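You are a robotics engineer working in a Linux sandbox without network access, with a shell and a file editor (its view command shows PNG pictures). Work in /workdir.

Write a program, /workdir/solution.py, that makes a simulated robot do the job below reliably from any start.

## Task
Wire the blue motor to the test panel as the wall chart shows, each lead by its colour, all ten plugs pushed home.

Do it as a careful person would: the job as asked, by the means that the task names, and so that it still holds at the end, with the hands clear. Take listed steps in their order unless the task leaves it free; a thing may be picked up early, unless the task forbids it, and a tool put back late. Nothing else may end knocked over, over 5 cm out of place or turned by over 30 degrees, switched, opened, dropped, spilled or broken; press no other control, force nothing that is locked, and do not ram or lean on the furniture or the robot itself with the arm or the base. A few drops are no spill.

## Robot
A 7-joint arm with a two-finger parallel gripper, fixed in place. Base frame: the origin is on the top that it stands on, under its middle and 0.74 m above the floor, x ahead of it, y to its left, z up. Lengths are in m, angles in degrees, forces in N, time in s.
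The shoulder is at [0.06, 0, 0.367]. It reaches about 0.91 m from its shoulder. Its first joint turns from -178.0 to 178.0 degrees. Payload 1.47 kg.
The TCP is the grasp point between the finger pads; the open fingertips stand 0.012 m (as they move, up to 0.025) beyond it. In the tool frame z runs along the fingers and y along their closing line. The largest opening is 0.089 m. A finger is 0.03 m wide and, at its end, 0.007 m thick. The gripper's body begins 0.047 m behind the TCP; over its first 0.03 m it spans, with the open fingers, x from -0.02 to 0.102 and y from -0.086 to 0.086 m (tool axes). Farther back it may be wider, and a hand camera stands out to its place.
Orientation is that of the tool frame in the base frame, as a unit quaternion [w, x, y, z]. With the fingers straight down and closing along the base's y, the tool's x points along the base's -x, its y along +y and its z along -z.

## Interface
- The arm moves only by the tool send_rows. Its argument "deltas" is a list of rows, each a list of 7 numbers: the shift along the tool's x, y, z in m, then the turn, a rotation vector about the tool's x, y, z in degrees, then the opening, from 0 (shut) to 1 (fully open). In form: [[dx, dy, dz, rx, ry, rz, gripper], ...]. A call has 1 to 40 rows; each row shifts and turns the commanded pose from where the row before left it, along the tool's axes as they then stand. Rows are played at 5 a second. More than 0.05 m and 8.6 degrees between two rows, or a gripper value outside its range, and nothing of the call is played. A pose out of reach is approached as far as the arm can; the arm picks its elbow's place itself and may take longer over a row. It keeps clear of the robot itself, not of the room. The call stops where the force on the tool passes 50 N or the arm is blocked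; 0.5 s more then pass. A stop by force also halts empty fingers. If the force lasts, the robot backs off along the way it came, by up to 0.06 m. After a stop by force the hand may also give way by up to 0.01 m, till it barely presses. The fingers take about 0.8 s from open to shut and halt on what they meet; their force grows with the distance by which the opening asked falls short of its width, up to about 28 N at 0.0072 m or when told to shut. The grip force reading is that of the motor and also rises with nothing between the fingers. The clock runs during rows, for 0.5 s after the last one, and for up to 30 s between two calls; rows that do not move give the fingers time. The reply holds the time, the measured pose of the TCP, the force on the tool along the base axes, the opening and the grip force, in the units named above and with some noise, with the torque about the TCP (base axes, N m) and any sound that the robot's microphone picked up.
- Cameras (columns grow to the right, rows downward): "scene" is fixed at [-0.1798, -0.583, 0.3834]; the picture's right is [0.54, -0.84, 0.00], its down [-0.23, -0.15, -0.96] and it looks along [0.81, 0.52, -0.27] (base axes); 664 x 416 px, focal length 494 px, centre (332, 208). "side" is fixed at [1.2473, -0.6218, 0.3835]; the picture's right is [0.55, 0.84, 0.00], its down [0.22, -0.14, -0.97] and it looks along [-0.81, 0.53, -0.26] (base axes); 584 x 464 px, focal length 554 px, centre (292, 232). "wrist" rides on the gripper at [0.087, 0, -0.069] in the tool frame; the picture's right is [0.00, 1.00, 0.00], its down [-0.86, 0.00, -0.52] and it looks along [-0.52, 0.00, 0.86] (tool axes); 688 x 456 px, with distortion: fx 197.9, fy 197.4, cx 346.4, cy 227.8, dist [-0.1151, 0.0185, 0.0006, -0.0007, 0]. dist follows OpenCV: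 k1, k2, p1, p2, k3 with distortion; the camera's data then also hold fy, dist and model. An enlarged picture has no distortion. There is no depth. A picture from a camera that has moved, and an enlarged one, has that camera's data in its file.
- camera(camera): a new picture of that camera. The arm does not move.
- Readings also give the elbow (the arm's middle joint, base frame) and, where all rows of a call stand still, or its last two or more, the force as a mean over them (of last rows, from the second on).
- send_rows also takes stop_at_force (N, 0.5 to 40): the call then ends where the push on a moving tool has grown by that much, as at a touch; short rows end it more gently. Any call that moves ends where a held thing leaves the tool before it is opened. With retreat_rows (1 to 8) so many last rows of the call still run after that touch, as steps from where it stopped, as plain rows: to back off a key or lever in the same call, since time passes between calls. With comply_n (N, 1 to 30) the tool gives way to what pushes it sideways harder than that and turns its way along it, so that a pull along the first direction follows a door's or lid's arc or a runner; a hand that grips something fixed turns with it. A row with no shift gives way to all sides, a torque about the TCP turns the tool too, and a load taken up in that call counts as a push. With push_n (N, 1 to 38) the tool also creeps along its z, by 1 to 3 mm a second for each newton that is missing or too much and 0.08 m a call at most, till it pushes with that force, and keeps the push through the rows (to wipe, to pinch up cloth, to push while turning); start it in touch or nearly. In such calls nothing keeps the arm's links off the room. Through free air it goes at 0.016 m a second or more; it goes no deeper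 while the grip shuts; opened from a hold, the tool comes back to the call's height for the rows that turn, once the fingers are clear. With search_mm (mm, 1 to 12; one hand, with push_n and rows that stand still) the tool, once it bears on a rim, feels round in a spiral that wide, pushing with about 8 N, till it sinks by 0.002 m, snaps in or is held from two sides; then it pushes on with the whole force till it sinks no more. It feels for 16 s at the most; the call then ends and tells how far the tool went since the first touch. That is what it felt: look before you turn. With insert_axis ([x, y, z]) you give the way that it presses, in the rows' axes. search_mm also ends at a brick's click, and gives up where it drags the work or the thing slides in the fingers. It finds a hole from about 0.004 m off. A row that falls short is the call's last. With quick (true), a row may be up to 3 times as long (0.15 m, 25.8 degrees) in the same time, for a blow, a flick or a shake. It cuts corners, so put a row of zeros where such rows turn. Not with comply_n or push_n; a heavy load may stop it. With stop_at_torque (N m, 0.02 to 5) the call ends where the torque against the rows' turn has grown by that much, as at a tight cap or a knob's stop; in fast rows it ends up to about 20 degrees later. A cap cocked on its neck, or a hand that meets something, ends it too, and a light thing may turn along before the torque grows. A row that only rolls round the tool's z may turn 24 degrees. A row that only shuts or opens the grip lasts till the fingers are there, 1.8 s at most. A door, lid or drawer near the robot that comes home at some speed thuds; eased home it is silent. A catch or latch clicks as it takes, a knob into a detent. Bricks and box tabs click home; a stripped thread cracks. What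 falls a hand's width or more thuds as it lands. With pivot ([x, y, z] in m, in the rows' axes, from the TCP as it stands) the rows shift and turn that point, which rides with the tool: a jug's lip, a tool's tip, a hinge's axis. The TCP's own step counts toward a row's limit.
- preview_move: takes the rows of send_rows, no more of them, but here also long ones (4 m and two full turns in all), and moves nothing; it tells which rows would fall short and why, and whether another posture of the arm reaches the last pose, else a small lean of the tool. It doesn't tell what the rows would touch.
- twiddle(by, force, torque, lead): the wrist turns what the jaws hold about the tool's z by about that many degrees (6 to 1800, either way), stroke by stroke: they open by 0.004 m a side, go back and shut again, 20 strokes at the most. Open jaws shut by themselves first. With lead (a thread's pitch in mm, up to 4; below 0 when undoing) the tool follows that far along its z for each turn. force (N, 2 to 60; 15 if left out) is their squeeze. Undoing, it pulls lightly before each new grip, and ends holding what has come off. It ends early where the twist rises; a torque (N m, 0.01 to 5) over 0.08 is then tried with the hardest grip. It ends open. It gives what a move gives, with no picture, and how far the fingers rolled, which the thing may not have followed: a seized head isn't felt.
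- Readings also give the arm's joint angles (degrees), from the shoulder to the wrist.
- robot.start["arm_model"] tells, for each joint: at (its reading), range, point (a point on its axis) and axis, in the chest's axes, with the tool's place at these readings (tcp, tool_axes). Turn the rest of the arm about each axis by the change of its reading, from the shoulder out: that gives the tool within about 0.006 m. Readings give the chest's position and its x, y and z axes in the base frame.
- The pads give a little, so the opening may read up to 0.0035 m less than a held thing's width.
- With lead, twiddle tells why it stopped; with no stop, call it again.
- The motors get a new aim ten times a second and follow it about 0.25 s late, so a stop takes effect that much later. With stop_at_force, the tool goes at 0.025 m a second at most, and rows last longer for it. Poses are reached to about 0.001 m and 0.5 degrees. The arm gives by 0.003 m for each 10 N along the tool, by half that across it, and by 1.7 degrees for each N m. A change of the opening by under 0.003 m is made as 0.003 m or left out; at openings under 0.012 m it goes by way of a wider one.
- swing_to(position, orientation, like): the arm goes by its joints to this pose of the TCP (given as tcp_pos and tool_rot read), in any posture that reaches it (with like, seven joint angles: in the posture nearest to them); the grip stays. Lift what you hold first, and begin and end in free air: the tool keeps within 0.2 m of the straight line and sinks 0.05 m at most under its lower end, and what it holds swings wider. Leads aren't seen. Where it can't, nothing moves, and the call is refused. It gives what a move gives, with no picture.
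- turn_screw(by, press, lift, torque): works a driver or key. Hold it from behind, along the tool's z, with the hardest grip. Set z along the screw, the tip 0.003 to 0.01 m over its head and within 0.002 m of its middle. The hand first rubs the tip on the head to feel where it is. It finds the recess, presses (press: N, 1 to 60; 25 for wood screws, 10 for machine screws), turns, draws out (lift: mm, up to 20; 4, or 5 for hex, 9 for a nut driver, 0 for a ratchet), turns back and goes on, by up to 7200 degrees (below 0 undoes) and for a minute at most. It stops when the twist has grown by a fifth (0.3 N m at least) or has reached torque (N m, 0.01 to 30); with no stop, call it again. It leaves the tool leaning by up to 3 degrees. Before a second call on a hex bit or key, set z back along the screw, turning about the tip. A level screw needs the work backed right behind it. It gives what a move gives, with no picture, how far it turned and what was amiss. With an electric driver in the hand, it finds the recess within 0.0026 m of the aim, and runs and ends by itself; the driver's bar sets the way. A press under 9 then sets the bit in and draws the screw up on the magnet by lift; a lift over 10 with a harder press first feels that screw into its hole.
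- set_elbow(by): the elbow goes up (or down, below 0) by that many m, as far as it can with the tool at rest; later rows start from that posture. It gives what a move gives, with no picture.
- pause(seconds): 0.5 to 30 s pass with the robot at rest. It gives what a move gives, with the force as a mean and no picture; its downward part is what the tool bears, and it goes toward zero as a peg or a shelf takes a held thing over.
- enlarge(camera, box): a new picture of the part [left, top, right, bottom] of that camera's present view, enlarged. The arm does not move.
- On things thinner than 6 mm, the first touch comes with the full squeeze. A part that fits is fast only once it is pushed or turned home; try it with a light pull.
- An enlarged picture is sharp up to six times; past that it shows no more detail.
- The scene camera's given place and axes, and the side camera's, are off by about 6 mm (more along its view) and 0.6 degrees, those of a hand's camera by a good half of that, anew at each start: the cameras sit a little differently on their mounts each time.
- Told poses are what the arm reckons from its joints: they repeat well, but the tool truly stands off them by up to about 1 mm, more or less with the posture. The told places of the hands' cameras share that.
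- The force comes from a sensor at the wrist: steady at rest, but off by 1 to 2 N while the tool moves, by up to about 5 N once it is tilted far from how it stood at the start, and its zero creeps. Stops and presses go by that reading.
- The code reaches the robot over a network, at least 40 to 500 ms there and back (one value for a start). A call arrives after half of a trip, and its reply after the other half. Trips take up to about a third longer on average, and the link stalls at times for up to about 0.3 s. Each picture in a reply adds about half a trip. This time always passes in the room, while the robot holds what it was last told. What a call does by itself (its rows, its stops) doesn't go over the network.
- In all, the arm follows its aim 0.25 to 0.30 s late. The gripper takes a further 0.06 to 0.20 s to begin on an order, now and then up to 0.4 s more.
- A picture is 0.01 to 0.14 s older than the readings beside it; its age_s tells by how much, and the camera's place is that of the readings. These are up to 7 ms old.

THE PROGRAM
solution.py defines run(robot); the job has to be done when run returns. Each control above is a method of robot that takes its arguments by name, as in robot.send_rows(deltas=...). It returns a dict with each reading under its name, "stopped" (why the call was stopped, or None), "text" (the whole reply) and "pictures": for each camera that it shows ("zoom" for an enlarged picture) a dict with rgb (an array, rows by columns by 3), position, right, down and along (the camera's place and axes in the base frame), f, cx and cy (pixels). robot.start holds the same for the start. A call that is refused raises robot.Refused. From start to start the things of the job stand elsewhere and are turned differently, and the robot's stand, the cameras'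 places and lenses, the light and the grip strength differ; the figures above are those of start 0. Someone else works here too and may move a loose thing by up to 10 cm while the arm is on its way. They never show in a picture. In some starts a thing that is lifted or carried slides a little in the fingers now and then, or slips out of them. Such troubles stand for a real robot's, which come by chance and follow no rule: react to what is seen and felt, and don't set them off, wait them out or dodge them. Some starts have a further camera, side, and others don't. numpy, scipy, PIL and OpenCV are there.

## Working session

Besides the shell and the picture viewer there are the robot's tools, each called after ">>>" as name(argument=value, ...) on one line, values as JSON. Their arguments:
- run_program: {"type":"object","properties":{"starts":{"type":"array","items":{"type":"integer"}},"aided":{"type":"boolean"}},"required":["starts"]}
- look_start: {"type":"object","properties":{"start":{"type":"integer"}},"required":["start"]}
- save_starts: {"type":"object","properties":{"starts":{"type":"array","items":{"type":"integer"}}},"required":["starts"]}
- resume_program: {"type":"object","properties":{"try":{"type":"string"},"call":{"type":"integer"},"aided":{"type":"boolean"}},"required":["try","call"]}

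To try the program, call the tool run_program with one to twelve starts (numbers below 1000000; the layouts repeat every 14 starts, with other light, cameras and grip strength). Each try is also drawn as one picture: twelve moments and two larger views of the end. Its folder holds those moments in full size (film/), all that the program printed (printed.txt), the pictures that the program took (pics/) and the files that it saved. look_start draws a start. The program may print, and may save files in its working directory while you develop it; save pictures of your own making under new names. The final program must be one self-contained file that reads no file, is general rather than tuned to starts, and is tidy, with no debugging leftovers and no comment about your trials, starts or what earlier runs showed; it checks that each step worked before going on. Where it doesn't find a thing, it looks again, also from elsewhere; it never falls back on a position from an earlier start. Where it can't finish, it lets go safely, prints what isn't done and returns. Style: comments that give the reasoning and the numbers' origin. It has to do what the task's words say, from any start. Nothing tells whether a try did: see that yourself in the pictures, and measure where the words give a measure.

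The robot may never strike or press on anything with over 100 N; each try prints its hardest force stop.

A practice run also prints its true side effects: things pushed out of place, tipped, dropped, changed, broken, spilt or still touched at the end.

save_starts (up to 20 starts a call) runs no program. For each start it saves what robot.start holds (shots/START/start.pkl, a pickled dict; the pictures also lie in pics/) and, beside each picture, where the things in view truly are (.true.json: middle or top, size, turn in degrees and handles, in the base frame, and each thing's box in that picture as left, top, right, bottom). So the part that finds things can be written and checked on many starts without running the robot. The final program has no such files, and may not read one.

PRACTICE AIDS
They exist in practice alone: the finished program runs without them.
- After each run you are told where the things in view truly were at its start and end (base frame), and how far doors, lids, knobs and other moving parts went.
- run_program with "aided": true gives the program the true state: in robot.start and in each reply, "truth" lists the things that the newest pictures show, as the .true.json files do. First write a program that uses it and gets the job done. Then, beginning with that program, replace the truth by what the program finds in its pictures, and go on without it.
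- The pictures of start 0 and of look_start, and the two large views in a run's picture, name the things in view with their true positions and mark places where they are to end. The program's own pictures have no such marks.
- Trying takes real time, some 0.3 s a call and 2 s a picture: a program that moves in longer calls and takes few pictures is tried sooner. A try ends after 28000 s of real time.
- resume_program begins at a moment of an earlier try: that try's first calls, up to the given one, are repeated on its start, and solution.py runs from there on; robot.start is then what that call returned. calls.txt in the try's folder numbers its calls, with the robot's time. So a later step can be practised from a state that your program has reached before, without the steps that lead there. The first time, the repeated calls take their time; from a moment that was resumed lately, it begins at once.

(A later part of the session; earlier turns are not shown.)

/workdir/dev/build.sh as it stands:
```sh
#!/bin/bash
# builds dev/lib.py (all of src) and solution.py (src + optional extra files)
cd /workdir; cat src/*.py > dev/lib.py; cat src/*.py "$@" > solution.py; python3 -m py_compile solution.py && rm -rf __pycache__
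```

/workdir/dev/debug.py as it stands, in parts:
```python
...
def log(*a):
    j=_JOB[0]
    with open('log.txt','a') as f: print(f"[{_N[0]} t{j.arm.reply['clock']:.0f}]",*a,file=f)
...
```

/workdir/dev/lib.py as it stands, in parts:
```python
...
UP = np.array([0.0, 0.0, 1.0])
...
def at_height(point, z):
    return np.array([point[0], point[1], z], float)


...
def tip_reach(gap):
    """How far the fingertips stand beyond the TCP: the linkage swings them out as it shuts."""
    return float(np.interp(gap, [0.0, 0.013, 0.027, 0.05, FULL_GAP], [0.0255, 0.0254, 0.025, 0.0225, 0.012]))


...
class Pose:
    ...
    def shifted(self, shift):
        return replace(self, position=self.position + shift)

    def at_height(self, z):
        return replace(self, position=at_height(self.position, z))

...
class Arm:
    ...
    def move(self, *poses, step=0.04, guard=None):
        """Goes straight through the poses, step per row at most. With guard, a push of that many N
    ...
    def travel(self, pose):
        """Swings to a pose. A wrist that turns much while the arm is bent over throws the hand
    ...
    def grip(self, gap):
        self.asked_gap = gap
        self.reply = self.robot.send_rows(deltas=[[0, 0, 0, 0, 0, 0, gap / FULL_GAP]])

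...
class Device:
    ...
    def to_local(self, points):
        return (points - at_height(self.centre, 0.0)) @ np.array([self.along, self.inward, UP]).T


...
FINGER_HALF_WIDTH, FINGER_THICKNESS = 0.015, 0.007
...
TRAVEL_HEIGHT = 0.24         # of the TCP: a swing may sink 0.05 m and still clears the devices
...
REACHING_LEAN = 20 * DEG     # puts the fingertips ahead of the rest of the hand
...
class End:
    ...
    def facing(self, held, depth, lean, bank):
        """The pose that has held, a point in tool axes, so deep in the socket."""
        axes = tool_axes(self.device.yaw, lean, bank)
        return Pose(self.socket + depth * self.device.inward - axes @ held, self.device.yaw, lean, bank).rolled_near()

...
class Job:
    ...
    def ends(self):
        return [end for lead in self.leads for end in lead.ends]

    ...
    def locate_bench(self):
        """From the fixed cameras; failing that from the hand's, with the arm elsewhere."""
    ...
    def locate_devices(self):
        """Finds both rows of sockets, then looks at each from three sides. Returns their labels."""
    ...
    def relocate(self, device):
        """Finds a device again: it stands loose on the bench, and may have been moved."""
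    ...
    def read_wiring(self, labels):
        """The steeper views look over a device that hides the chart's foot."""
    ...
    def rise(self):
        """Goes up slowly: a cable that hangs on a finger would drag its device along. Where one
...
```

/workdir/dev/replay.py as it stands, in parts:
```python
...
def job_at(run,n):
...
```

>>> run_program(starts=[19,5,33], aided=true)

```text
start 19: the program ran to its end; ended at 68 s after 52 calls; force stops 1, the hardest at 52 N; side effects: none; picture: runs/016_start19/film.png
truly, at the start (base frame, m): red test lead middle [0.5, 0.349, 0.003]; red plug middle [0.329, 0.191, 0.006], turned 165.0 degrees; red plug middle [0.672, 0.506, 0.006], turned -90.0 degrees; black test lead middle [0.394, 0.281, 0.003]; black plug middle [0.236, 0.11, 0.006], turned -70.0 degrees; black plug middle [0.553, 0.452, 0.006], turned -80.0 degrees; yellow test lead middle [0.475, 0.43, 0.003]; yellow plug middle [0.316, 0.259, 0.006], turned -71.0 degrees; yellow plug middle [0.634, 0.601, 0.006], turned -104.0 degrees; blue test lead middle [0.316, 0.331, 0.003]; blue plug middle [0.161, 0.158, 0.006], turned -134.0 degrees; blue plug middle [0.471, 0.505, 0.006], turned -72.0 degrees; green test lead middle [0.343, 0.421, 0.003]; green plug middle [0.181, 0.253, 0.006], turned -101.0 degrees; green plug middle [0.505, 0.589, 0.006], turned -64.0 degrees; grey test panel middle [0.124, 0.364, 0.07], turned 38.0 degrees
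truly, at the end (base frame, m): red test lead middle [0.5, 0.349, 0.003]; red plug middle [0.329, 0.191, 0.006], turned 165.0 degrees; red plug middle [0.672, 0.506, 0.006], turned -90.0 degrees; black test lead middle [0.394, 0.281, 0.003]; black plug middle [0.236, 0.11, 0.006], turned -70.0 degrees; black plug middle [0.553, 0.452, 0.006], turned -80.0 degrees; yellow test lead middle [0.475, 0.43, 0.003]; yellow plug middle [0.316, 0.259, 0.006], turned -71.0 degrees; yellow plug middle [0.634, 0.601, 0.006], turned -104.0 degrees; blue test lead middle [0.316, 0.331, 0.003]; blue plug middle [0.161, 0.158, 0.006], turned -134.0 degrees; blue plug middle [0.471, 0.505, 0.006], turned -72.0 degrees; green test lead middle [0.343, 0.421, 0.003]; green plug middle [0.181, 0.253, 0.006], turned -101.0 degrees; green plug middle [0.505, 0.589, 0.006], turned -64.0 degrees; grey test panel middle [0.124, 0.365, 0.07], turned 39.0 degrees

start 5: the program ran to its end; ended at 67 s after 54 calls; force stops 1, the hardest at 50 N; side effects: none; picture: runs/016_start5/film.png
truly, at the start (base frame, m): red test lead middle [0.5, 0.349, 0.003]; red plug middle [0.329, 0.191, 0.006], turned 165.0 degrees; red plug middle [0.672, 0.506, 0.006], turned -90.0 degrees; black test lead middle [0.394, 0.281, 0.003]; black plug middle [0.236, 0.11, 0.006], turned -70.0 degrees; black plug middle [0.553, 0.452, 0.006], turned -80.0 degrees; yellow test lead middle [0.475, 0.43, 0.003]; yellow plug middle [0.316, 0.259, 0.006], turned -71.0 degrees; yellow plug middle [0.634, 0.6, 0.006], turned -104.0 degrees; blue test lead middle [0.316, 0.331, 0.003]; blue plug middle [0.161, 0.158, 0.006], turned -134.0 degrees; blue plug middle [0.471, 0.505, 0.006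], turned -72.0 degrees; green test lead middle [0.343, 0.421, 0.003]; green plug middle [0.181, 0.253, 0.006], turned -101.0 degrees; green plug middle [0.505, 0.589, 0.006], turned -64.0 degrees; grey test panel middle [0.124, 0.364, 0.07], turned 38.0 degrees
truly, at the end (base frame, m): red test lead middle [0.5, 0.349, 0.003]; red plug middle [0.329, 0.191, 0.006], turned 165.0 degrees; red plug middle [0.672, 0.506, 0.006], turned -90.0 degrees; black test lead middle [0.394, 0.281, 0.003]; black plug middle [0.236, 0.11, 0.006], turned -70.0 degrees; black plug middle [0.553, 0.452, 0.006], turned -80.0 degrees; yellow test lead middle [0.475, 0.43, 0.003]; yellow plug middle [0.316, 0.259, 0.006], turned -71.0 degrees; yellow plug middle [0.634, 0.6, 0.006], turned -104.0 degrees; blue test lead middle [0.316, 0.331, 0.003]; blue plug middle [0.161, 0.158, 0.006], turned -134.0 degrees; blue plug middle [0.471, 0.505, 0.006], turned -72.0 degrees; green test lead middle [0.343, 0.421, 0.003]; green plug middle [0.181, 0.253, 0.006], turned -101.0 degrees; green plug middle [0.505, 0.589, 0.006], turned -64.0 degrees; grey test panel middle [0.124, 0.365, 0.07], turned 39.0 degrees

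start 33: the program ran to its end; ended at 68 s after 52 calls; force stops 1, the hardest at 52 N; side effects: none; picture: runs/016_start33/film.png
truly, at the start (base frame, m): red test lead middle [0.5, 0.349, 0.003]; red plug middle [0.329, 0.191, 0.006], turned 165.0 degrees; red plug middle [0.672, 0.506, 0.006], turned -90.0 degrees; black test lead middle [0.394, 0.281, 0.003]; black plug middle [0.236, 0.11, 0.006], turned -70.0 degrees; black plug middle [0.553, 0.452, 0.006], turned -80.0 degrees; yellow test lead middle [0.475, 0.43, 0.003]; yellow plug middle [0.316, 0.259, 0.006], turned -71.0 degrees; yellow plug middle [0.634, 0.601, 0.006], turned -104.0 degrees; blue test lead middle [0.316, 0.331, 0.003]; blue plug middle [0.161, 0.158, 0.006], turned -134.0 degrees; blue plug middle [0.471, 0.505, 0.006], turned -72.0 degrees; green test lead middle [0.343, 0.421, 0.003]; green plug middle [0.181, 0.253, 0.006], turned -101.0 degrees; green plug middle [0.505, 0.589, 0.006], turned -64.0 degrees; grey test panel middle [0.124, 0.364, 0.07], turned 38.0 degrees
truly, at the end (base frame, m): red test lead middle [0.5, 0.349, 0.003]; red plug middle [0.329, 0.191, 0.006], turned 165.0 degrees; red plug middle [0.672, 0.506, 0.006], turned -90.0 degrees; black test lead middle [0.394, 0.281, 0.003]; black plug middle [0.236, 0.11, 0.006], turned -70.0 degrees; black plug middle [0.553, 0.452, 0.006], turned -80.0 degrees; yellow test lead middle [0.475, 0.43, 0.003]; yellow plug middle [0.316, 0.259, 0.006], turned -71.0 degrees; yellow plug middle [0.634, 0.601, 0.006], turned -104.0 degrees; blue test lead middle [0.316, 0.331, 0.003]; blue plug middle [0.161, 0.158, 0.006], turned -134.0 degrees; blue plug middle [0.471, 0.505, 0.006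], turned -72.0 degrees; green test lead middle [0.343, 0.421, 0.003]; green plug middle [0.181, 0.253, 0.006], turned -101.0 degrees; green plug middle [0.505, 0.589, 0.006], turned -64.0 degrees; grey test panel middle [0.124, 0.365, 0.07], turned 39.0 degrees
```

```bash
cd /workdir && cat runs/016_start19/log.txt | cut -c1-420; for s in 5 33; do tail -n 12 runs/016_start$s/log.txt | cut -c1-120; done
```

```text
[21 t25] preview 0.018 every row is in reach
[21 t25] preview 0.01 every row is in reach
[21 t25] preview 0.0 would fall short: row 8, 9, 10, 11, 12, 13, 14 (row 8: the arm would meet the robot's body; short by 0.003 m and 0.0 degrees; no clear posture reaches the last pose from here)
[21 t25] preview -0.01 every row is in reach
[23 t33] clear 0.00600000000000002 [0.25822201 0.33996222 0.05089114]
[27 t40] step 0 True 1.6 [-0.1 -0.  -0.1] None
[28 t41] step 1 True 2.8 [-0.3 -0.2  0.2] None
[29 t42] step 2 True 3.8 [-1.2  2.2  0.3] None
[30 t43] step 3 True 3.9 [ 0.3  5.2 -1. ] None
[31 t44] step 4 True 4.0 [ 0.2  8.6 -1.6] None
[32 t45] step 5 True 4.0 [ 1.  10.1 -2.1] None
[33 t46] step 6 True 4.0 [ 0.9 13.3 -2.7] None
[34 t47] step 7 True 4.0 [ 0.1 16.1 -0.6] None
[35 t48] step 8 True 4.1 [ 2.5 19.4 -4. ] None
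[36 t49] step 9 True 4.2 [ 1.7 22.1 -2.2] None
[37 t50] step 10 True 4.2 [ 3.1 24.  -5.1] None
[38 t51] step 11 True 4.2 [ 2.3 27.1 -3.4] None
[39 t52] step 12 True 4.5 [ 3.6 30.3 -4.3] None
[40 t53] step 13 True 4.5 [ 3.5 33.7 -4.7] None
[41 t54] step 14 True 4.5 [ 2.6 35.6 -4.8] None
[42 t55] step 15 True 4.6 [ 3.9 38.9 -6. ] None
[43 t56] step 16 True 4.6 [ 4.  42.3 -6.4] None
[44 t58] step 17 False 6.0 [-0.6 -0.3  0.1] stopped in row 2: the force on the tool passed its limit at 52 N (the readings are from after the stop); the commanded pose is now the measured one
[48 t68] relocated panel [0.0014 0.0006 0.0621] 0.8
[36 t47] step 8 True 3.3 [ 3.  20.6 -4.6] None
[37 t48] step 9 True 3.4 [ 3.3 23.9 -5.3] None
[38 t49] step 10 True 3.5 [ 4.1 25.5 -5.9] None
[39 t50] step 11 True 3.5 [ 4.6 28.7 -6.6] None
[40 t51] step 12 True 3.5 [ 5.  32.3 -7.4] None
[41 t52] step 13 True 3.6 [ 4.6 34.3 -7.5] None
[42 t53] step 14 True 3.7 [ 4.8 38.  -8.2] None
[43 t54] step 15 True 3.7 [ 5.1 41.6 -9. ] None
[44 t55] step 16 True 3.7 [ 6.1 43.1 -9.7] None
[45 t56] step 17 True 3.7 [  6.5  46.4 -10.4] None
[46 t57] step 18 False 4.4 [0.2 0.4 0. ] stopped in row 2: the force on the tool passed its limit at 50 N (the readings 
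[50 t67] relocated panel [0.0011 0.0007 0.062 ] 0.7
[34 t46] step 8 True 5.1 [ 1.3 18.6 -1.3] None
[35 t47] step 9 True 5.1 [ 1.3 20.6 -1.4] None
[36 t48] step 10 True 5.2 [ 2.8 24.  -2.8] None
[37 t49] step 11 True 5.2 [ 2.9 26.  -3. ] None
[38 t50] step 12 True 5.3 [ 3.3 30.1 -3.9] None
[39 t51] step 13 True 5.3 [ 3.2 32.1 -4.2] None
[40 t52] step 14 True 5.3 [ 3.4 34.2 -4.7] None
[41 t53] step 15 True 5.3 [ 4.8 37.8 -5.9] None
[42 t54] step 16 True 5.3 [ 4.9 40.  -6.2] None
[43 t55] step 17 True 5.4 [ 5.1 44.5 -7.1] None
[44 t56] step 18 False 6.4 [ 0.1 -0.1 -0.4] stopped in row 2: the force on the tool passed its limit at 52 N (the readin
[48 t68] relocated panel [0.0017 0.0009 0.062 ] 0.8
```

```bash
cd /workdir && cat > dev/e40.py <<'E'
def run(robot):
    job = Job(robot); arm=job.arm
    job.locate_bench(); job.read_wiring(job.locate_devices())
    dev=job.devices[0]; ends=sorted((e for e in job.ends if e.device is dev),key=lambda e:e.index)
    arm.grip(0.0)
    far=ends[-1]
    for slope in (0.4,0.8):
        start=far.facing(np.array([-FINGER_HALF_WIDTH,0,tip_reach(0)]),-0.006,REACHING_LEAN,0.0).shifted(-0.03*UP+0.02*dev.along)
        arm.travel(start.at_height(TRAVEL_HEIGHT)); arm.move(start.shifted(0.06*UP)); arm.move(start,guard=5)
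        slack=arm.force; p0=arm.position
        for i in range(30):
            ok=arm.move(arm.pose.shifted(0.002*(dev.inward+slope*UP)),step=0.001)
            f=(slack-arm.force)@np.array([dev.along,dev.inward,UP]).T
            log('step',i,ok,np.round(1000*(arm.position-p0)@np.array([dev.along,dev.inward,UP]).T,1),np.round(f,1),arm.reply['stopped'])
            if not ok or np.linalg.norm(f)>42 or (arm.position-p0)@dev.inward>0.022: break
        arm.move(start,step=0.004); job.rise(); job.relocate(dev)
E
dev/build.sh dev/debug.py dev/e40.py
```

```text
(no output)
```

>>> run_program(starts=[19], aided=true)

```text
start 19: the program ran to its end; ended at 113 s after 78 calls; force stops 0; side effects: none; picture: runs/017_start19/film.png
truly, at the start (base frame, m): red test lead middle [0.5, 0.349, 0.003]; red plug middle [0.329, 0.191, 0.006], turned 165.0 degrees; red plug middle [0.672, 0.506, 0.006], turned -90.0 degrees; black test lead middle [0.394, 0.281, 0.003]; black plug middle [0.236, 0.11, 0.006], turned -70.0 degrees; black plug middle [0.553, 0.452, 0.006], turned -80.0 degrees; yellow test lead middle [0.475, 0.43, 0.003]; yellow plug middle [0.316, 0.259, 0.006], turned -71.0 degrees; yellow plug middle [0.634, 0.601, 0.006], turned -104.0 degrees; blue test lead middle [0.316, 0.331, 0.003]; blue plug middle [0.161, 0.158, 0.006], turned -134.0 degrees; blue plug middle [0.471, 0.505, 0.006], turned -72.0 degrees; green test lead middle [0.343, 0.421, 0.003]; green plug middle [0.181, 0.253, 0.006], turned -101.0 degrees; green plug middle [0.505, 0.589, 0.006], turned -64.0 degrees; grey test panel middle [0.124, 0.364, 0.07], turned 38.0 degrees
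truly, at the end (base frame, m): red test lead middle [0.5, 0.349, 0.003]; red plug middle [0.329, 0.191, 0.006], turned 165.0 degrees; red plug middle [0.672, 0.506, 0.006], turned -90.0 degrees; black test lead middle [0.394, 0.281, 0.003]; black plug middle [0.236, 0.11, 0.006], turned -70.0 degrees; black plug middle [0.553, 0.452, 0.006], turned -80.0 degrees; yellow test lead middle [0.475, 0.43, 0.003]; yellow plug middle [0.316, 0.259, 0.006], turned -71.0 degrees; yellow plug middle [0.634, 0.601, 0.006], turned -104.0 degrees; blue test lead middle [0.316, 0.331, 0.003]; blue plug middle [0.161, 0.158, 0.006], turned -134.0 degrees; blue plug middle [0.471, 0.505, 0.006], turned -72.0 degrees; green test lead middle [0.343, 0.421, 0.003]; green plug middle [0.181, 0.253, 0.006], turned -101.0 degrees; green plug middle [0.505, 0.589, 0.006], turned -64.0 degrees; grey test panel middle [0.117, 0.383, 0.07], turned 52.0 degrees
```

```bash
cd /workdir && cat runs/017_start19/log.txt | cut -c1-120
```

```text
[23 t27] step 0 True [-0.3  2.4  1.6] [-0.2 -0.1  0.1] None
[24 t28] step 1 True [0.2 4.4 1.3] [-0.1  0.2  0.3] None
[25 t30] step 2 True [0.1 4.6 2.1] [-0.9  2.4  1. ] None
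[26 t31] step 3 True [-0.   4.6  2.2] [-0.7  5.9  2. ] None
[27 t32] step 4 True [-0.   4.6  2.3] [-0.6  9.2  1.6] None
[28 t33] step 5 True [-0.1  4.7  2.4] [ 0.1 12.   2.9] None
[29 t34] step 6 True [-0.1  4.8  2.5] [-1.  15.1  5.1] None
[30 t36] step 7 True [-0.2  4.9  2.6] [-0.4 17.9  6.5] None
[31 t37] step 8 True [-0.2  4.9  2.6] [-1.2 19.5  6.6] None
[32 t38] step 9 True [-0.2  5.   2.6] [-2.1 22.4  8.8] None
[33 t39] step 10 True [-0.3  5.1  2.7] [-0.6 25.3  7.5] None
[34 t40] step 11 True [-0.4  5.2  2.8] [-1.7 28.3  9.7] None
[35 t42] step 12 True [0.2 7.4 5.7] [ 0.2 28.1  4.4] None
[36 t43] step 13 True [0.2 7.5 5.8] [-1.1 31.1  6.9] None
[37 t44] step 14 True [0.9 9.4 7.3] [-1.9 31.6  5. ] None
[38 t45] step 15 True [0.9 9.4 7.4] [-0.1 35.   3.8] None
[39 t46] step 16 True [ 1.8 12.9 10.5] [-0.9 32.5  0.4] None
[40 t48] step 17 True [ 1.7 13.  10.5] [-0.4 35.1  2.1] None
[41 t49] step 18 True [ 3.1 17.1 12.9] [-1.9 32.5 -0.6] None
[42 t50] step 19 True [ 3.  17.2 12.9] [-1.7 34.6  0.6] None
[43 t51] step 20 True [ 2.9 17.3 13. ] [-1.8 38.3 -0.1] None
[44 t52] step 21 True [ 4.1 21.8 14.6] [-3.5 34.   1. ] None
[45 t54] step 22 True [ 4.  21.8 14.7] [-4.3 36.4  1. ] None
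[46 t55] step 23 True [ 4.8 24.3 15.7] [-4.1 35.8  1.1] None
[50 t68] relocated panel [0.0116 0.0098 0.062 ] 6.7
[54 t76] step 0 True [-0.2  2.8  2.3] [ 0.3 -0.   0.2] None
[55 t78] step 1 True [0.9 4.3 4.1] [ 0.1 -0.1 -0.1] None
[56 t79] step 2 True [0.1 5.4 4.7] [0.8 2.  0.7] None
[57 t80] step 3 True [-0.3  5.5  5.6] [ 0.8  5.9 -0.3] None
[58 t81] step 4 True [-0.3  5.4  6.8] [-0.   7.6  4.6] None
[59 t82] step 5 True [-0.4  5.5  7.2] [0.5 9.9 6.2] None
[60 t84] step 6 True [-0.8  5.5  8.2] [ 0.3 12.9  7.5] None
[61 t85] step 7 True [-0.7  5.5  9.3] [ 0.2 15.8  9.2] None
[62 t86] step 8 True [-0.5  6.1 10.5] [ 1.5 18.7  9.5] None
[63 t87] step 9 True [-0.7  6.5 12.1] [ 1.4 21.1  9. ] None
[64 t88] step 10 True [-0.3  7.9 15. ] [ 0.7 20.9  7.9] None
[65 t90] step 11 True [-0.3  7.9 15. ] [ 1.  24.4 10.3] None
[66 t91] step 12 True [ 0.5  9.7 18.8] [ 1.3 24.4  4.7] None
[67 t92] step 13 True [ 0.5  9.7 18.9] [ 0.1 26.9  8.8] None
[68 t93] step 14 True [ 1.5 12.4 21.6] [-1.4 26.2  7.8] None
[69 t94] step 15 True [ 2.2 14.4 23.6] [-2.7 27.   8.3] None
[70 t96] step 16 True [ 3.  16.7 25.9] [-3.  25.5  6.8] None
[71 t97] step 17 True [ 3.1 19.4 29.6] [-1.4 26.3  2.2] None
[72 t98] step 18 True [ 3.1 19.5 29.7] [-2.1 27.7  6. ] None
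[73 t99] step 19 True [ 3.4 21.1 31.6] [-2.1 28.   4.2] None
[74 t100] step 20 True [ 3.9 23.7 34.8] [-2.3 27.8  1.6] None
[78 t113] relocated panel [0.0131 0.0093 0.062 ] 6.6
```

```bash
cd /workdir
for s in 16 17 18 20 21 22 23 24 25 27; do echo "== $s: $(grep -c Drag runs/015_start$s/log.txt) drags"; grep "TROUBLE\|relocated\|push [012]\|boot\|snagged\|caught" runs/015_start$s/log.txt | cut -c1-190; done; grep -h inspect runs/015_start*/log.txt | cut -c1-130
```

```text
== 16: 5 drags
== 17: 7 drags
[57 t89] TROUBLE the fingers came down on something
[72 t120] TROUBLE the fingers came down on something
[238 t415] TROUBLE the fingers came down on something
[392 t654] push 1 0.9:8 6.0:6 6.1:7 6.4:9 7.0:11 7.3:14 7.5:16 7.8:17 8.0:20 8.2:22 8.3:24 8.4:26 8.6:28 8.9:30 9.3:31 10.8:32 20.4:25*
[395 t658] caught [0.715  0.0259 0.1045] [-1.2 -0.1  1.7]
[397 t660] caught [0.7155 0.0259 0.1109] [ 1.6  0.2 -1. ]
[399 t662] caught [0.7157 0.0261 0.1176] [-1.  -0.7  2.1]
== 18: 4 drags
[44 t77] TROUBLE the fingers came down on something
[55 t102] TROUBLE the fingers came down on something
[428 t731] push 0 0.4:8 1.5:9 6.3:6 6.8:8 7.3:12 7.7:14 7.8:16 8.5:19 8.8:21 9.5:24 10.1:25 10.9:28 11.6:30 12.8:32 19.3:25
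[431 t735] caught [0.3758 0.5666 0.0988] [ 0.6 -1.5  0.3]
[440 t756] boot 0.0112
[451 t769] push 0 -0.5:4 -0.2:8 -0.0:12 0.0:15 0.1:17 0.2:21 0.0:25 0.1:28 0.2:32 0.3:35 0.4:37
== 20: 6 drags
[192 t306] TROUBLE the fingers came down on something
== 21: 16 drags
[104 t183] TROUBLE the fingers came down on something
[115 t209] TROUBLE the fingers came down on something
[126 t232] TROUBLE the fingers came down on something
[137 t256] TROUBLE the fingers came down on something
[148 t280] TROUBLE the fingers came down on something
[159 t305] TROUBLE the fingers came down on something
[170 t329] TROUBLE the fingers came down on something
[181 t352] TROUBLE the fingers came down on something
[192 t376] TROUBLE the fingers came down on something
[203 t401] TROUBLE the fingers came down on something
[250 t487] snagged [ 0.4319 -0.4942  0.0312] [-0.9 -0.5  0.3]
[534 t993] TROUBLE the fingers came down on something
[546 t1017] TROUBLE the fingers came down on something
== 22: 3 drags
[71 t139] relocated motor [ 0.0006 -0.0005  0.062 ] -0.1
[180 t358] push 1 4.0:3 5.3:3 5.8:5 6.7:7 7.1:8 7.6:10 8.1:12 8.5:14 8.5:16 8.6:19 8.7:21 8.8:24 8.9:26 9.1:29 16.2:23*
== 23: 11 drags
[221 t409] TROUBLE the fingers came down on something
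[233 t436] TROUBLE the fingers came down on something
[260 t494] TROUBLE the fingers came down on something
[505 t929] push 0 0.2:7 1.0:9 1.1:11 1.3:14 3.0:15 3.3:17 3.6:19 4.1:21 4.1:23 10.6:19 10.6:22 10.7:25 11.0:28 11.4:29 13.1:30 14.3:32
[517 t952] boot 0.0088
[532 t970] push 0 0.1:3 0.1:6 0.1:9 0.2:12 0.3:15 0.4:17 0.4:19 0.5:22 0.6:24 0.6:26 1.1:29 1.2:32 1.2:34 1.3:37 1.4:39
[548 t999] boot 0.0088
[562 t1016] push 0 0.0:3 0.0:6 0.1:8 0.1:11 0.2:13 0.3:16 0.4:18 0.4:21 0.5:24 0.4:27 0.7:29 0.8:32 0.9:35 1.2:37
[572 t1038] boot 0.0088
[587 t1056] push 0 0.0:3 -0.0:5 0.0:8 0.2:11 0.2:13 0.3:16 0.3:19 0.4:22 0.5:24 0.4:27 0.5:29 0.7:32 0.8:35 0.9:37 0.9:40
== 24: 3 drags
== 25: 12 drags
[84 t138] TROUBLE the fingers came down on something
[95 t161] TROUBLE the fingers came down on something
[106 t183] TROUBLE the fingers came down on something
[117 t207] TROUBLE the fingers came down on something
[128 t230] TROUBLE the fingers came down on something
[137 t250] TROUBLE the yellow lead is not where it was
[160 t295] TROUBLE the fingers came down on something
[343 t592] push 1 0.5:5 3.5:4 4.6:5 5.9:6 6.5:8 7.0:10 7.5:12 7.9:13 8.6:15 8.9:17 8.9:20 9.0:22 9.1:25 9.1:26 13.5:25*
[452 t771] push 1 0.6:6 0.8:8 1.7:9 7.1:7 7.2:9 7.4:11 7.7:13 8.2:15 8.7:16 9.2:18 9.4:20 9.7:22 9.7:26 9.9:27 10.2:30 11.2:31 18.3:27*
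== 27: 9 drags
[103 t197] TROUBLE the fingers shut at 0.0164 m
[117 t231] TROUBLE the fingers shut at 0.0172 m
[131 t265] TROUBLE the fingers shut at 0.0172 m
[344 t686] TROUBLE the fingers came down on something
[530 t1043] push 1 0.6:5 1.4:7 6.0:5 6.7:7 6.9:9 7.4:11 7.9:13 8.2:14 9.0:17 9.3:19 9.6:20 9.7:24 9.8:25 14.4:23*
[436 t881] inspect panel {'blue': 1.5, 'yellow': 1.5, 'green': 1.5, 'black': 1.0, 'red': 1.5}
[438 t885] inspect motor {'blue': 1.0, 'yellow': 1.0, 'green': 1.5, 'black': 0.5, 'red': 1.0}
[496 t819] inspect panel {'green': 1.5, 'yellow': 1.5, 'blue': 1.5, 'black': 0.5, 'red': 1.5}
[498 t822] inspect motor {'green': 1.0, 'yellow': 1.0, 'blue': 1.0, 'black': 1.0, 'red': 1.0}
[435 t746] inspect motor {'green': 0.5, 'blue': 0.5, 'black': 0.5, 'yellow': 1.0, 'red': 2.5}
[456 t781] inspect motor {'green': 1.0, 'blue': 1.0, 'black': 1.0, 'yellow': 1.0, 'red': 3.0}
[458 t784] inspect panel {'green': 1.0, 'blue': 1.5, 'black': 1.0, 'yellow': 1.5, 'red': 1.5}
[460 t787] inspect motor {'green': 1.0, 'blue': 0.5, 'black': 0.5, 'yellow': 1.0, 'red': 2.5}
[452 t748] inspect panel {'blue': 2.0, 'green': 2.0, 'yellow': 1.5, 'black': 1.0, 'red': 1.5}
[454 t750] inspect motor {'blue': 1.5, 'green': 1.5, 'yellow': 1.5, 'black': 1.0, 'red': 1.5}
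[601 t1126] inspect panel {'green': 1.5, 'blue': 2.0, 'yellow': 1.0, 'black': 1.0, 'red': 1.5}
[603 t1129] inspect motor {'green': 1.0, 'blue': 1.5, 'yellow': 1.0, 'black': 1.0, 'red': 1.0}
[406 t799] inspect panel {'green': 1.0, 'blue': 1.0, 'yellow': 1.0, 'black': -0.0, 'red': 0.5}
[408 t802] inspect motor {'green': 1.0, 'blue': 0.5, 'yellow': 1.0, 'black': 0.0, 'red': 0.5}
[510 t940] inspect motor {'green': 1.0, 'blue': 1.0, 'yellow': 1.0, 'black': 0.5, 'red': 5.0}
[537 t982] inspect motor {'green': 1.5, 'blue': 1.5, 'yellow': 1.5, 'black': -0.0, 'red': 4.5}
[539 t985] inspect panel {'green': 1.5, 'blue': 1.5, 'yellow': 1.0, 'black': 0.0, 'red': 1.0}
[541 t988] inspect motor {'green': 1.0, 'blue': 1.0, 'yellow': 1.0, 'black': -0.0, 'red': 5.0}
[567 t1028] inspect motor {'green': 1.5, 'blue': 1.5, 'yellow': 1.5, 'black': -0.0, 'red': 5.0}
[592 t1067] inspect motor {'green': 1.0, 'blue': 1.0, 'yellow': 1.0, 'black': -0.0, 'red': 4.5}
[466 t710] inspect panel {'green': 1.5, 'black': 1.0, 'blue': 1.5, 'yellow': 1.5, 'red': 1.5}
[468 t712] inspect motor {'green': 1.0, 'black': 1.5, 'blue': 1.5, 'yellow': 1.0, 'red': 1.5}
[508 t874] inspect panel {'yellow': 1.0, 'green': 1.0, 'blue': 2.0, 'black': 0.5, 'red': 1.5}
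[510 t876] inspect motor {'yellow': 0.0, 'green': 0.5, 'blue': 1.0, 'black': -0.5, 'red': 0.5}
[535 t1054] inspect panel {'green': 1.5, 'blue': 1.5, 'yellow': 1.0, 'black': 1.0, 'red': 1.5}
[537 t1057] inspect motor {'green': 1.0, 'blue': 0.5, 'yellow': 1.0, 'black': 0.5, 'red': 0.5}
```

```bash
cd /workdir && grep -A12 "red plug at the motor" runs/015_start23/log.txt | cut -c1-150 | head -14; grep -A8 "red plug at the motor" runs/015_start18/log.txt | cut -c1-150; ls runs/015_start23/look04[89]* runs/015_start18/look04[012]*; cat dev/show.py
```

```text
[470 t873] the red plug at the motor Pick
[479 t887] picked roll 176 lean 6 bank 0 skew 0 gap 0.0127 lower -0.0003
[484 t903] ring [ 0.0003 -0.      0.0018]
[489 t910] in 0.0068 [-0.8 -4.8 -1.6]
[505 t929] push 0 0.2:7 1.0:9 1.1:11 1.3:14 3.0:15 3.3:17 3.6:19 4.1:21 4.1:23 10.6:19 10.6:22 10.7:25 11.0:28 11.4:29 13.1:30 14.3:32
[510 t940] inspect motor {'green': 1.0, 'blue': 1.0, 'yellow': 1.0, 'black': 0.5, 'red': 5.0}
[517 t952] boot 0.0088
[532 t970] push 0 0.1:3 0.1:6 0.1:9 0.2:12 0.3:15 0.4:17 0.4:19 0.5:22 0.6:24 0.6:26 1.1:29 1.2:32 1.2:34 1.3:37 1.4:39
[537 t982] inspect motor {'green': 1.5, 'blue': 1.5, 'yellow': 1.5, 'black': -0.0, 'red': 4.5}
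[539 t985] inspect panel {'green': 1.5, 'blue': 1.5, 'yellow': 1.0, 'black': 0.0, 'red': 1.0}
[541 t988] inspect motor {'green': 1.0, 'blue': 1.0, 'yellow': 1.0, 'black': -0.0, 'red': 5.0}
[548 t999] boot 0.0088
[562 t1016] push 0 0.0:3 0.0:6 0.1:8 0.1:11 0.2:13 0.3:16 0.4:18 0.4:21 0.5:24 0.4:27 0.7:29 0.8:32 0.9:35 1.2:37
[394 t678] the red plug at the motor Pick
[403 t691] picked roll 176 lean 6 bank 0 skew 12 gap 0.0132 lower -0.0005
[408 t707] ring [-0.0001  0.      0.0014]
[413 t714] in 0.0066 [-1.7 -4.3  1.9]
[428 t731] push 0 0.4:8 1.5:9 6.3:6 6.8:8 7.3:12 7.7:14 7.8:16 8.5:19 8.8:21 9.5:24 10.1:25 10.9:28 11.6:30 12.8:32 19.3:25
[431 t735] caught [0.3758 0.5666 0.0988] [ 0.6 -1.5  0.3]
[435 t746] inspect motor {'green': 0.5, 'blue': 0.5, 'black': 0.5, 'yellow': 1.0, 'red': 2.5}
[440 t756] boot 0.0112
[451 t769] push 0 -0.5:4 -0.2:8 -0.0:12 0.0:15 0.1:17 0.2:21 0.0:25 0.1:28 0.2:32 0.3:35 0.4:37
runs/015_start18/look0408.pkl
runs/015_start23/look0484.pkl
from common import *
# show.py cols width run:n,n,n ...
ims=[]
for a in sys.argv[3:]:
    run,ns=a.split(':')
    for n in ns.split(','):
        ims.append(label(look(run,int(n)).rgb,f'{run[4:]} {n}'))
tile(ims,int(sys.argv[1]),int(sys.argv[2]))
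```

```bash
cd /workdir && python dev/show.py 2 930 015_start23:484,510,592 015_start18:408,435,460
```

```text
(no output)
```

View /workdir/v/a.png

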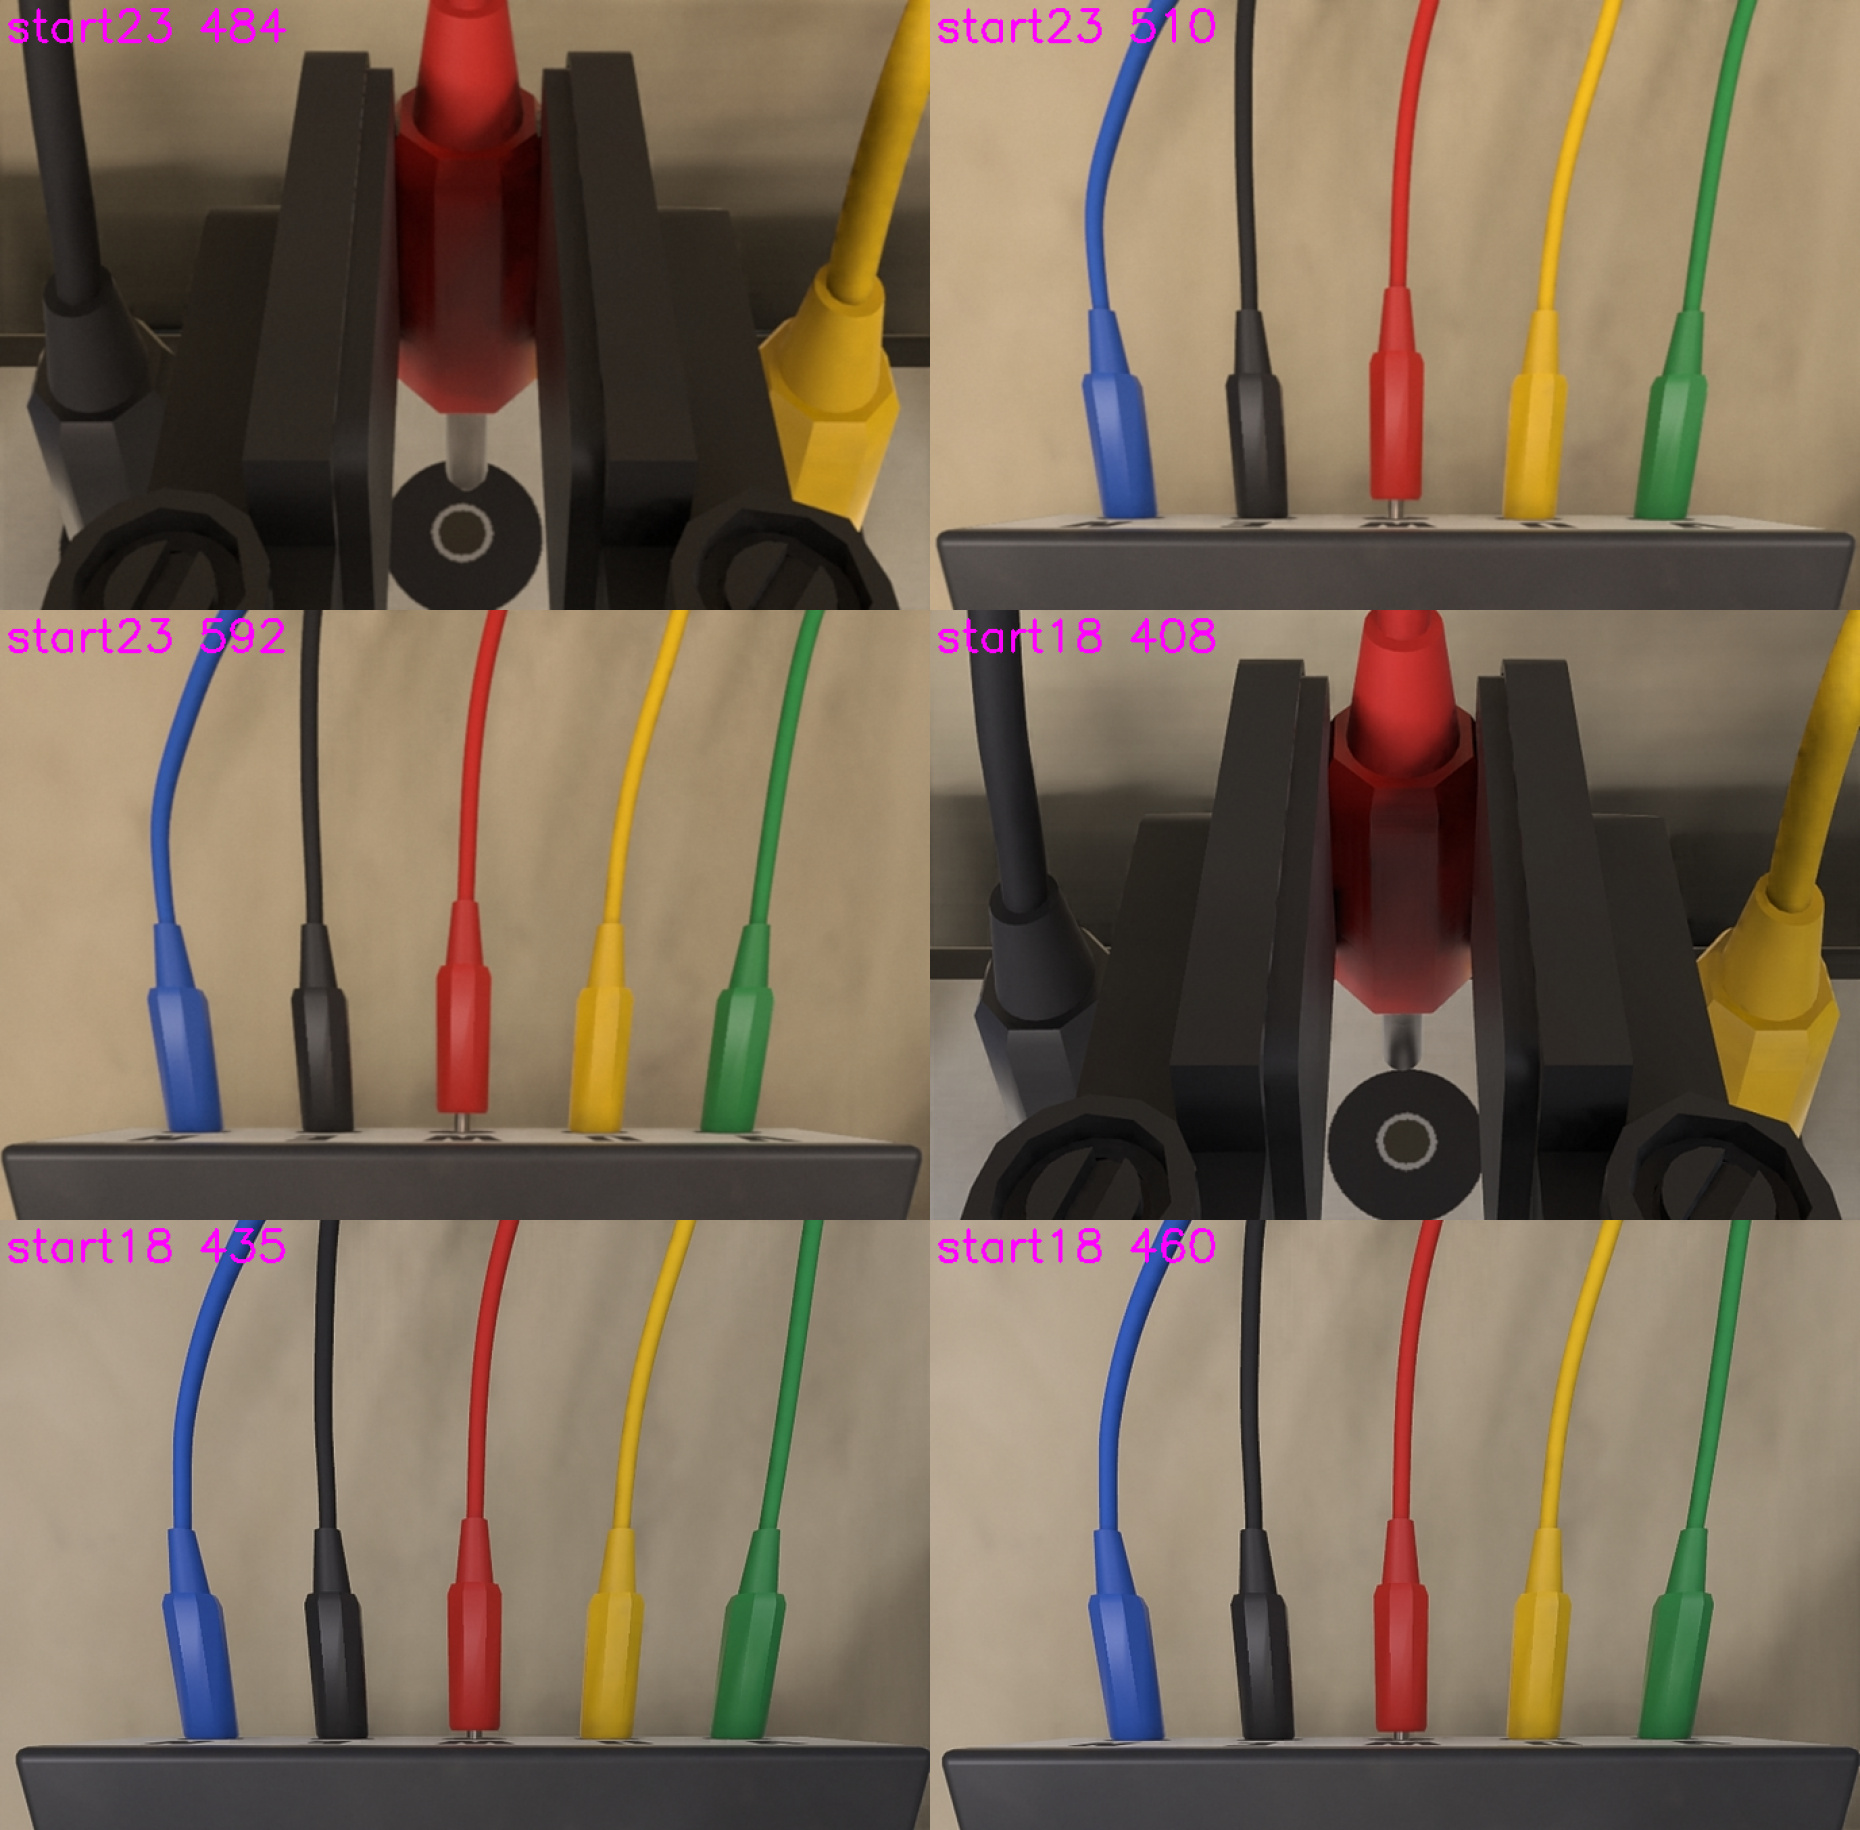

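```bash
cd /workdir
cat > dev/forces.py <<'E'
from replay import *
import re,glob
run,name,a,b=sys.argv[1],sys.argv[2],int(sys.argv[3]),int(sys.argv[4])
job,m,pics,n=job_at(run,a); dev=[d for d in job.devices if d.name==name][0]
M=np.array([dev.along,dev.inward,UP]).T; F0=None
for l in open(f'/workdir/runs/{run}/trace.txt'):
    k=int(l.split()[0])
    if a<=k<=b:
        r=re.search(r"t [\d.]+ (\[.*?\]) F (\[.*?\]) gap ([\d.]+)",l)
        if r:
            p,F=np.array(eval(r[1])),np.array(eval(r[2]))
            print(k,np.round(dev.to_local(p)*1000,1),np.round(-F@M,1),r[3],'snap' if 'snap' in l else '')
E
cd dev; python forces.py 015_start23 motor 483 534; echo; python forces.py 015_start18 motor 407 452
```

```text
483 [ -0.4 -56.   83.2] [-0.5  0.5  0.8] 0.0127 
485 [ -0.7 -48.7  83.9] [-0.2  1.   0.7] 0.0127 
486 [ -0.  -47.8  83.8] [0.  1.  0.8] 0.0127 
487 [  0.8 -48.5  83.8] [-0.   0.9  0.5] 0.0127 
488 [  0.7 -48.2  83.8] [-0.1  1.   0.5] 0.0127 
489 [  0.2 -37.4  82.5] [0.7 5.8 2.1] 0.0127 
490 [ -0.  -37.2  82.6] [-0.3  7.5  2.6] 0.0127 
491 [  0.1 -36.4  82.7] [0.6 9.8 1.7] 0.0127 
492 [  0.  -36.3  82.7] [ 1.7 12.   0. ] 0.0127 
493 [  0.1 -36.1  82.8] [ 2.8 14.6 -0.9] 0.0127 
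494 [  0.2 -34.4  83.3] [ 2.7 15.8 -0.6] 0.0127 
495 [  0.2 -34.2  83.4] [ 3.8 18.1 -1.5] 0.0127 
496 [  0.2 -33.9  83.5] [ 5.  19.8 -2.6] 0.0133 
497 [  0.2 -33.4  83.7] [ 6.3 22.3 -3.5] 0.0133 
498 [  0.2 -33.4  83.7] [ 6.  24.4 -3.2] 0.0133 
499 [  0.  -26.8  83.9] [ 5.4 19.9 -3.5] 0.0127 
500 [  0.  -26.8  83.9] [ 6.1 23.2 -3.7] 0.0127 
501 [ -0.  -26.7  83.9] [ 6.1 25.9 -4.1] 0.0133 
502 [  0.  -26.4  84. ] [ 7.4 28.9 -5.1] 0.0133 
503 [  0.2 -26.   84.2] [ 7.6 30.1 -5. ] 0.0133 
504 [  0.2 -24.4  84. ] [ 9.  30.9 -5.9] 0.0133 
505 [  0.2 -23.1  83.5] [10.3 32.7 -6.7] 0.0133 
506 [ -0.  -23.6  83.5] [0.  2.8 2.2] 0.0133 
507 [  0.3 -22.8  84.8] [-0.2  0.8  0.7] 0.0208 
508 [  1.  -22.5 241.1] [-0.3  1.   0.6] 0.0208 
509 [ -0.3  75.3 231.3] [0.4 1.4 0.8] 0.0208 
511 [-1.000e-01  7.480e+01  2.324e+02] [0.1 1.2 0.8] 0.0208 
512 [ 1.000e-01 -5.040e+01  2.398e+02] [-0.2  0.7  0.3] 0.0208 
513 [  0.8 -50.6 140.3] [0.  1.  0.5] 0.0208 
514 [  0.4 -50.7  80. ] [0.2 0.9 0.5] 0.0208 
515 [  0.3 -50.7  80. ] [0.3 0.9 0.5] 0.0208 
516 [ -0.1 -51.4  78.9] [ 0.2  1.1 -0.1] 0.0208 
517 [ -0.1 -51.4  79. ] [ 0.5  0.9 -0.1] 0.0088 
518 [ -0.2 -51.3  79. ] [ 1.3  3.9 -1. ] 0.0088 
519 [ -0.2 -51.3  79. ] [ 0.8  6.8 -0.9] 0.0088 
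520 [ -0.2 -51.2  79.1] [ 3.2 10.1 -2.6] 0.0088 
521 [ -0.1 -51.1  79.1] [ 4.2 12.6 -3.7] 0.0088 
522 [ -0.2 -51.1  79.2] [ 3.7 15.5 -3.6] 0.0088 
523 [ -0.2 -51.   79.2] [ 4.8 17.9 -4.5] 0.0088 
524 [ -0.1 -50.9  79.2] [ 5.7 20.  -5.3] 0.0088 
525 [ -0.2 -50.9  79.3] [ 5.2 22.8 -5.6] 0.0088 
526 [ -0.1 -50.8  79.3] [ 5.9 25.  -6.1] 0.0088 
527 [ -0.2 -50.7  79.4] [ 6.9 27.2 -7.1] 0.0088 
528 [ -0.2 -50.3  79.4] [ 6.  29.8 -7. ] 0.0088 
529 [ -0.1 -50.2  79.4] [ 7.4 33.  -8.3] 0.0088 
530 [ -0.  -50.2  79.2] [ 8.6 35.2 -9. ] 0.0088 
531 [  0.1 -50.1  79.2] [  9.8  37.7 -10. ] 0.0088 
532 [  0.  -49.9  79.3] [  9.8  40.3 -10.2] 0.0088 
533 [  0.2 -50.5  78.7] [-0.9  4.6  0.4] 0.0088 
534 [ -0.3 -47.8  78.9] [0.  0.8 0.2] 0.0213 

407 [  0.1 -56.4  82.8] [-0.8  0.1  0.3] 0.0128 
409 [ -0.  -48.3  82.9] [-0.4  0.   0.5] 0.0128 
410 [  0.3 -48.3  84. ] [-0.6 -0.   0.2] 0.0128 
411 [ -0.5 -47.6  83.7] [-0.5 -0.1  0.4] 0.0128 
412 [  0.1 -48.5  83.9] [-0.5  0.1  0.3] 0.0128 
413 [ -0.2 -37.6  84. ] [ 1.2  4.4 -1.6] 0.0128 
414 [  0.1 -37.2  84.1] [ 4.7  8.5 -5.2] 0.0128 
415 [  0.2 -36.1  84. ] [ 3.7  9.2 -3.9] 0.0128 
416 [ -0.  -31.3  84.1] [ 2.4  5.9 -2.3] 0.0128 
417 [  0.  -30.8  84.1] [ 3.7  8.5 -3.7] 0.0128 
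418 [  0.2 -30.3  84.2] [ 5.9 11.6 -5.4] 0.0128 
419 [  0.2 -29.9  84.2] [ 5.8 13.6 -6. ] 0.0132 
420 [  0.3 -29.8  84.3] [ 6.7 15.9 -7. ] 0.0132 
421 [  0.2 -29.1  84.3] [ 8.5 19.2 -8.1] 0.0132 
422 [  0.3 -28.8  84.1] [ 9.8 21.5 -9. ] 0.0132 
423 [  0.4 -28.1  83.5] [11.7 23.7 -9.9] 0.0132 
424 [  0.4 -27.5  83. ] [10.8 25.5 -9.1] 0.0132 
425 [  0.4 -26.7  82.8] [ 13.   28.5 -11.3] 0.0132 
426 [  0.5 -26.   82.6] [ 13.8  30.3 -11. ] 0.0132 
427 [  0.5 -24.8  82. ] [ 14.2  31.7 -11.4] 0.0132 
428 [ -0.  -18.2  80.5] [10.3 25.4 -6.3] 0.0128 
429 [ -0.3 -18.7  80.3] [-4.5 -1.2  5.9] 0.0128 
430 [ -0.3 -18.5  80.1] [-0.5 -0.1  0.2] 0.0208 
431 [ -0.  -19.1  98.8] [-0.3  1.5 -0.1] 0.0208 
432 [ -3.5 -37.8  80.7] [-0.5 -0.1  0.1] 0.0208 
433 [ -2.9 -37.3 242.3] [-0.5 -0.1  0.3] 0.0208 
434 [ -0.   74.5 230.3] [-0.2 -0.2  0.2] 0.0208 
436 [ -0.   74.5 231.8] [-0.4 -0.  -0.1] 0.0208 
437 [  0.4 -48.2 239.8] [-0.4 -0.1  0.2] 0.0208 
438 [ -0.4 -47.9 139.1] [-0.5 -0.1 -0.1] 0.0208 
439 [ -0.2 -48.   79.6] [-0.5 -0.3 -0.1] 0.0208 
440 [ -0.1 -47.9  79.9] [-0.5 -0.3 -0.3] 0.0112 
441 [  0.  -48.4  79.8] [ 1.   4.2 -1.6] 0.0092 
442 [  0.4 -48.   79.6] [ 3.1  7.9 -2.9] 0.0092 
443 [  0.6 -47.9  79.6] [ 5.1 11.7 -4.7] 0.0092 
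444 [  0.6 -47.8  79.7] [ 6.4 15.2 -6.3] 0.0092 
445 [  0.7 -47.8  79.6] [ 7. 17. -7.] 0.0092 
446 [  0.8 -47.7  79.6] [ 8.6 20.6 -8.6] 0.0092 
447 [  1.  -47.9  79.4] [ 11.1  24.4 -10.6] 0.0092 
448 [  1.1 -47.8  79.5] [ 13.   28.2 -12.4] 0.0092 
449 [  1.1 -47.6  79.5] [ 14.4  31.7 -14.1] 0.0092 
450 [  1.2 -47.6  79.6] [ 16.9  34.5 -15.6] 0.0092 
451 [  1.2 -47.5  79.6] [ 17.   37.  -16.2] 0.0092 
452 [  0.8 -48.1  79.1] [ 1.5  6.7 -1.9] 0.0092 
```

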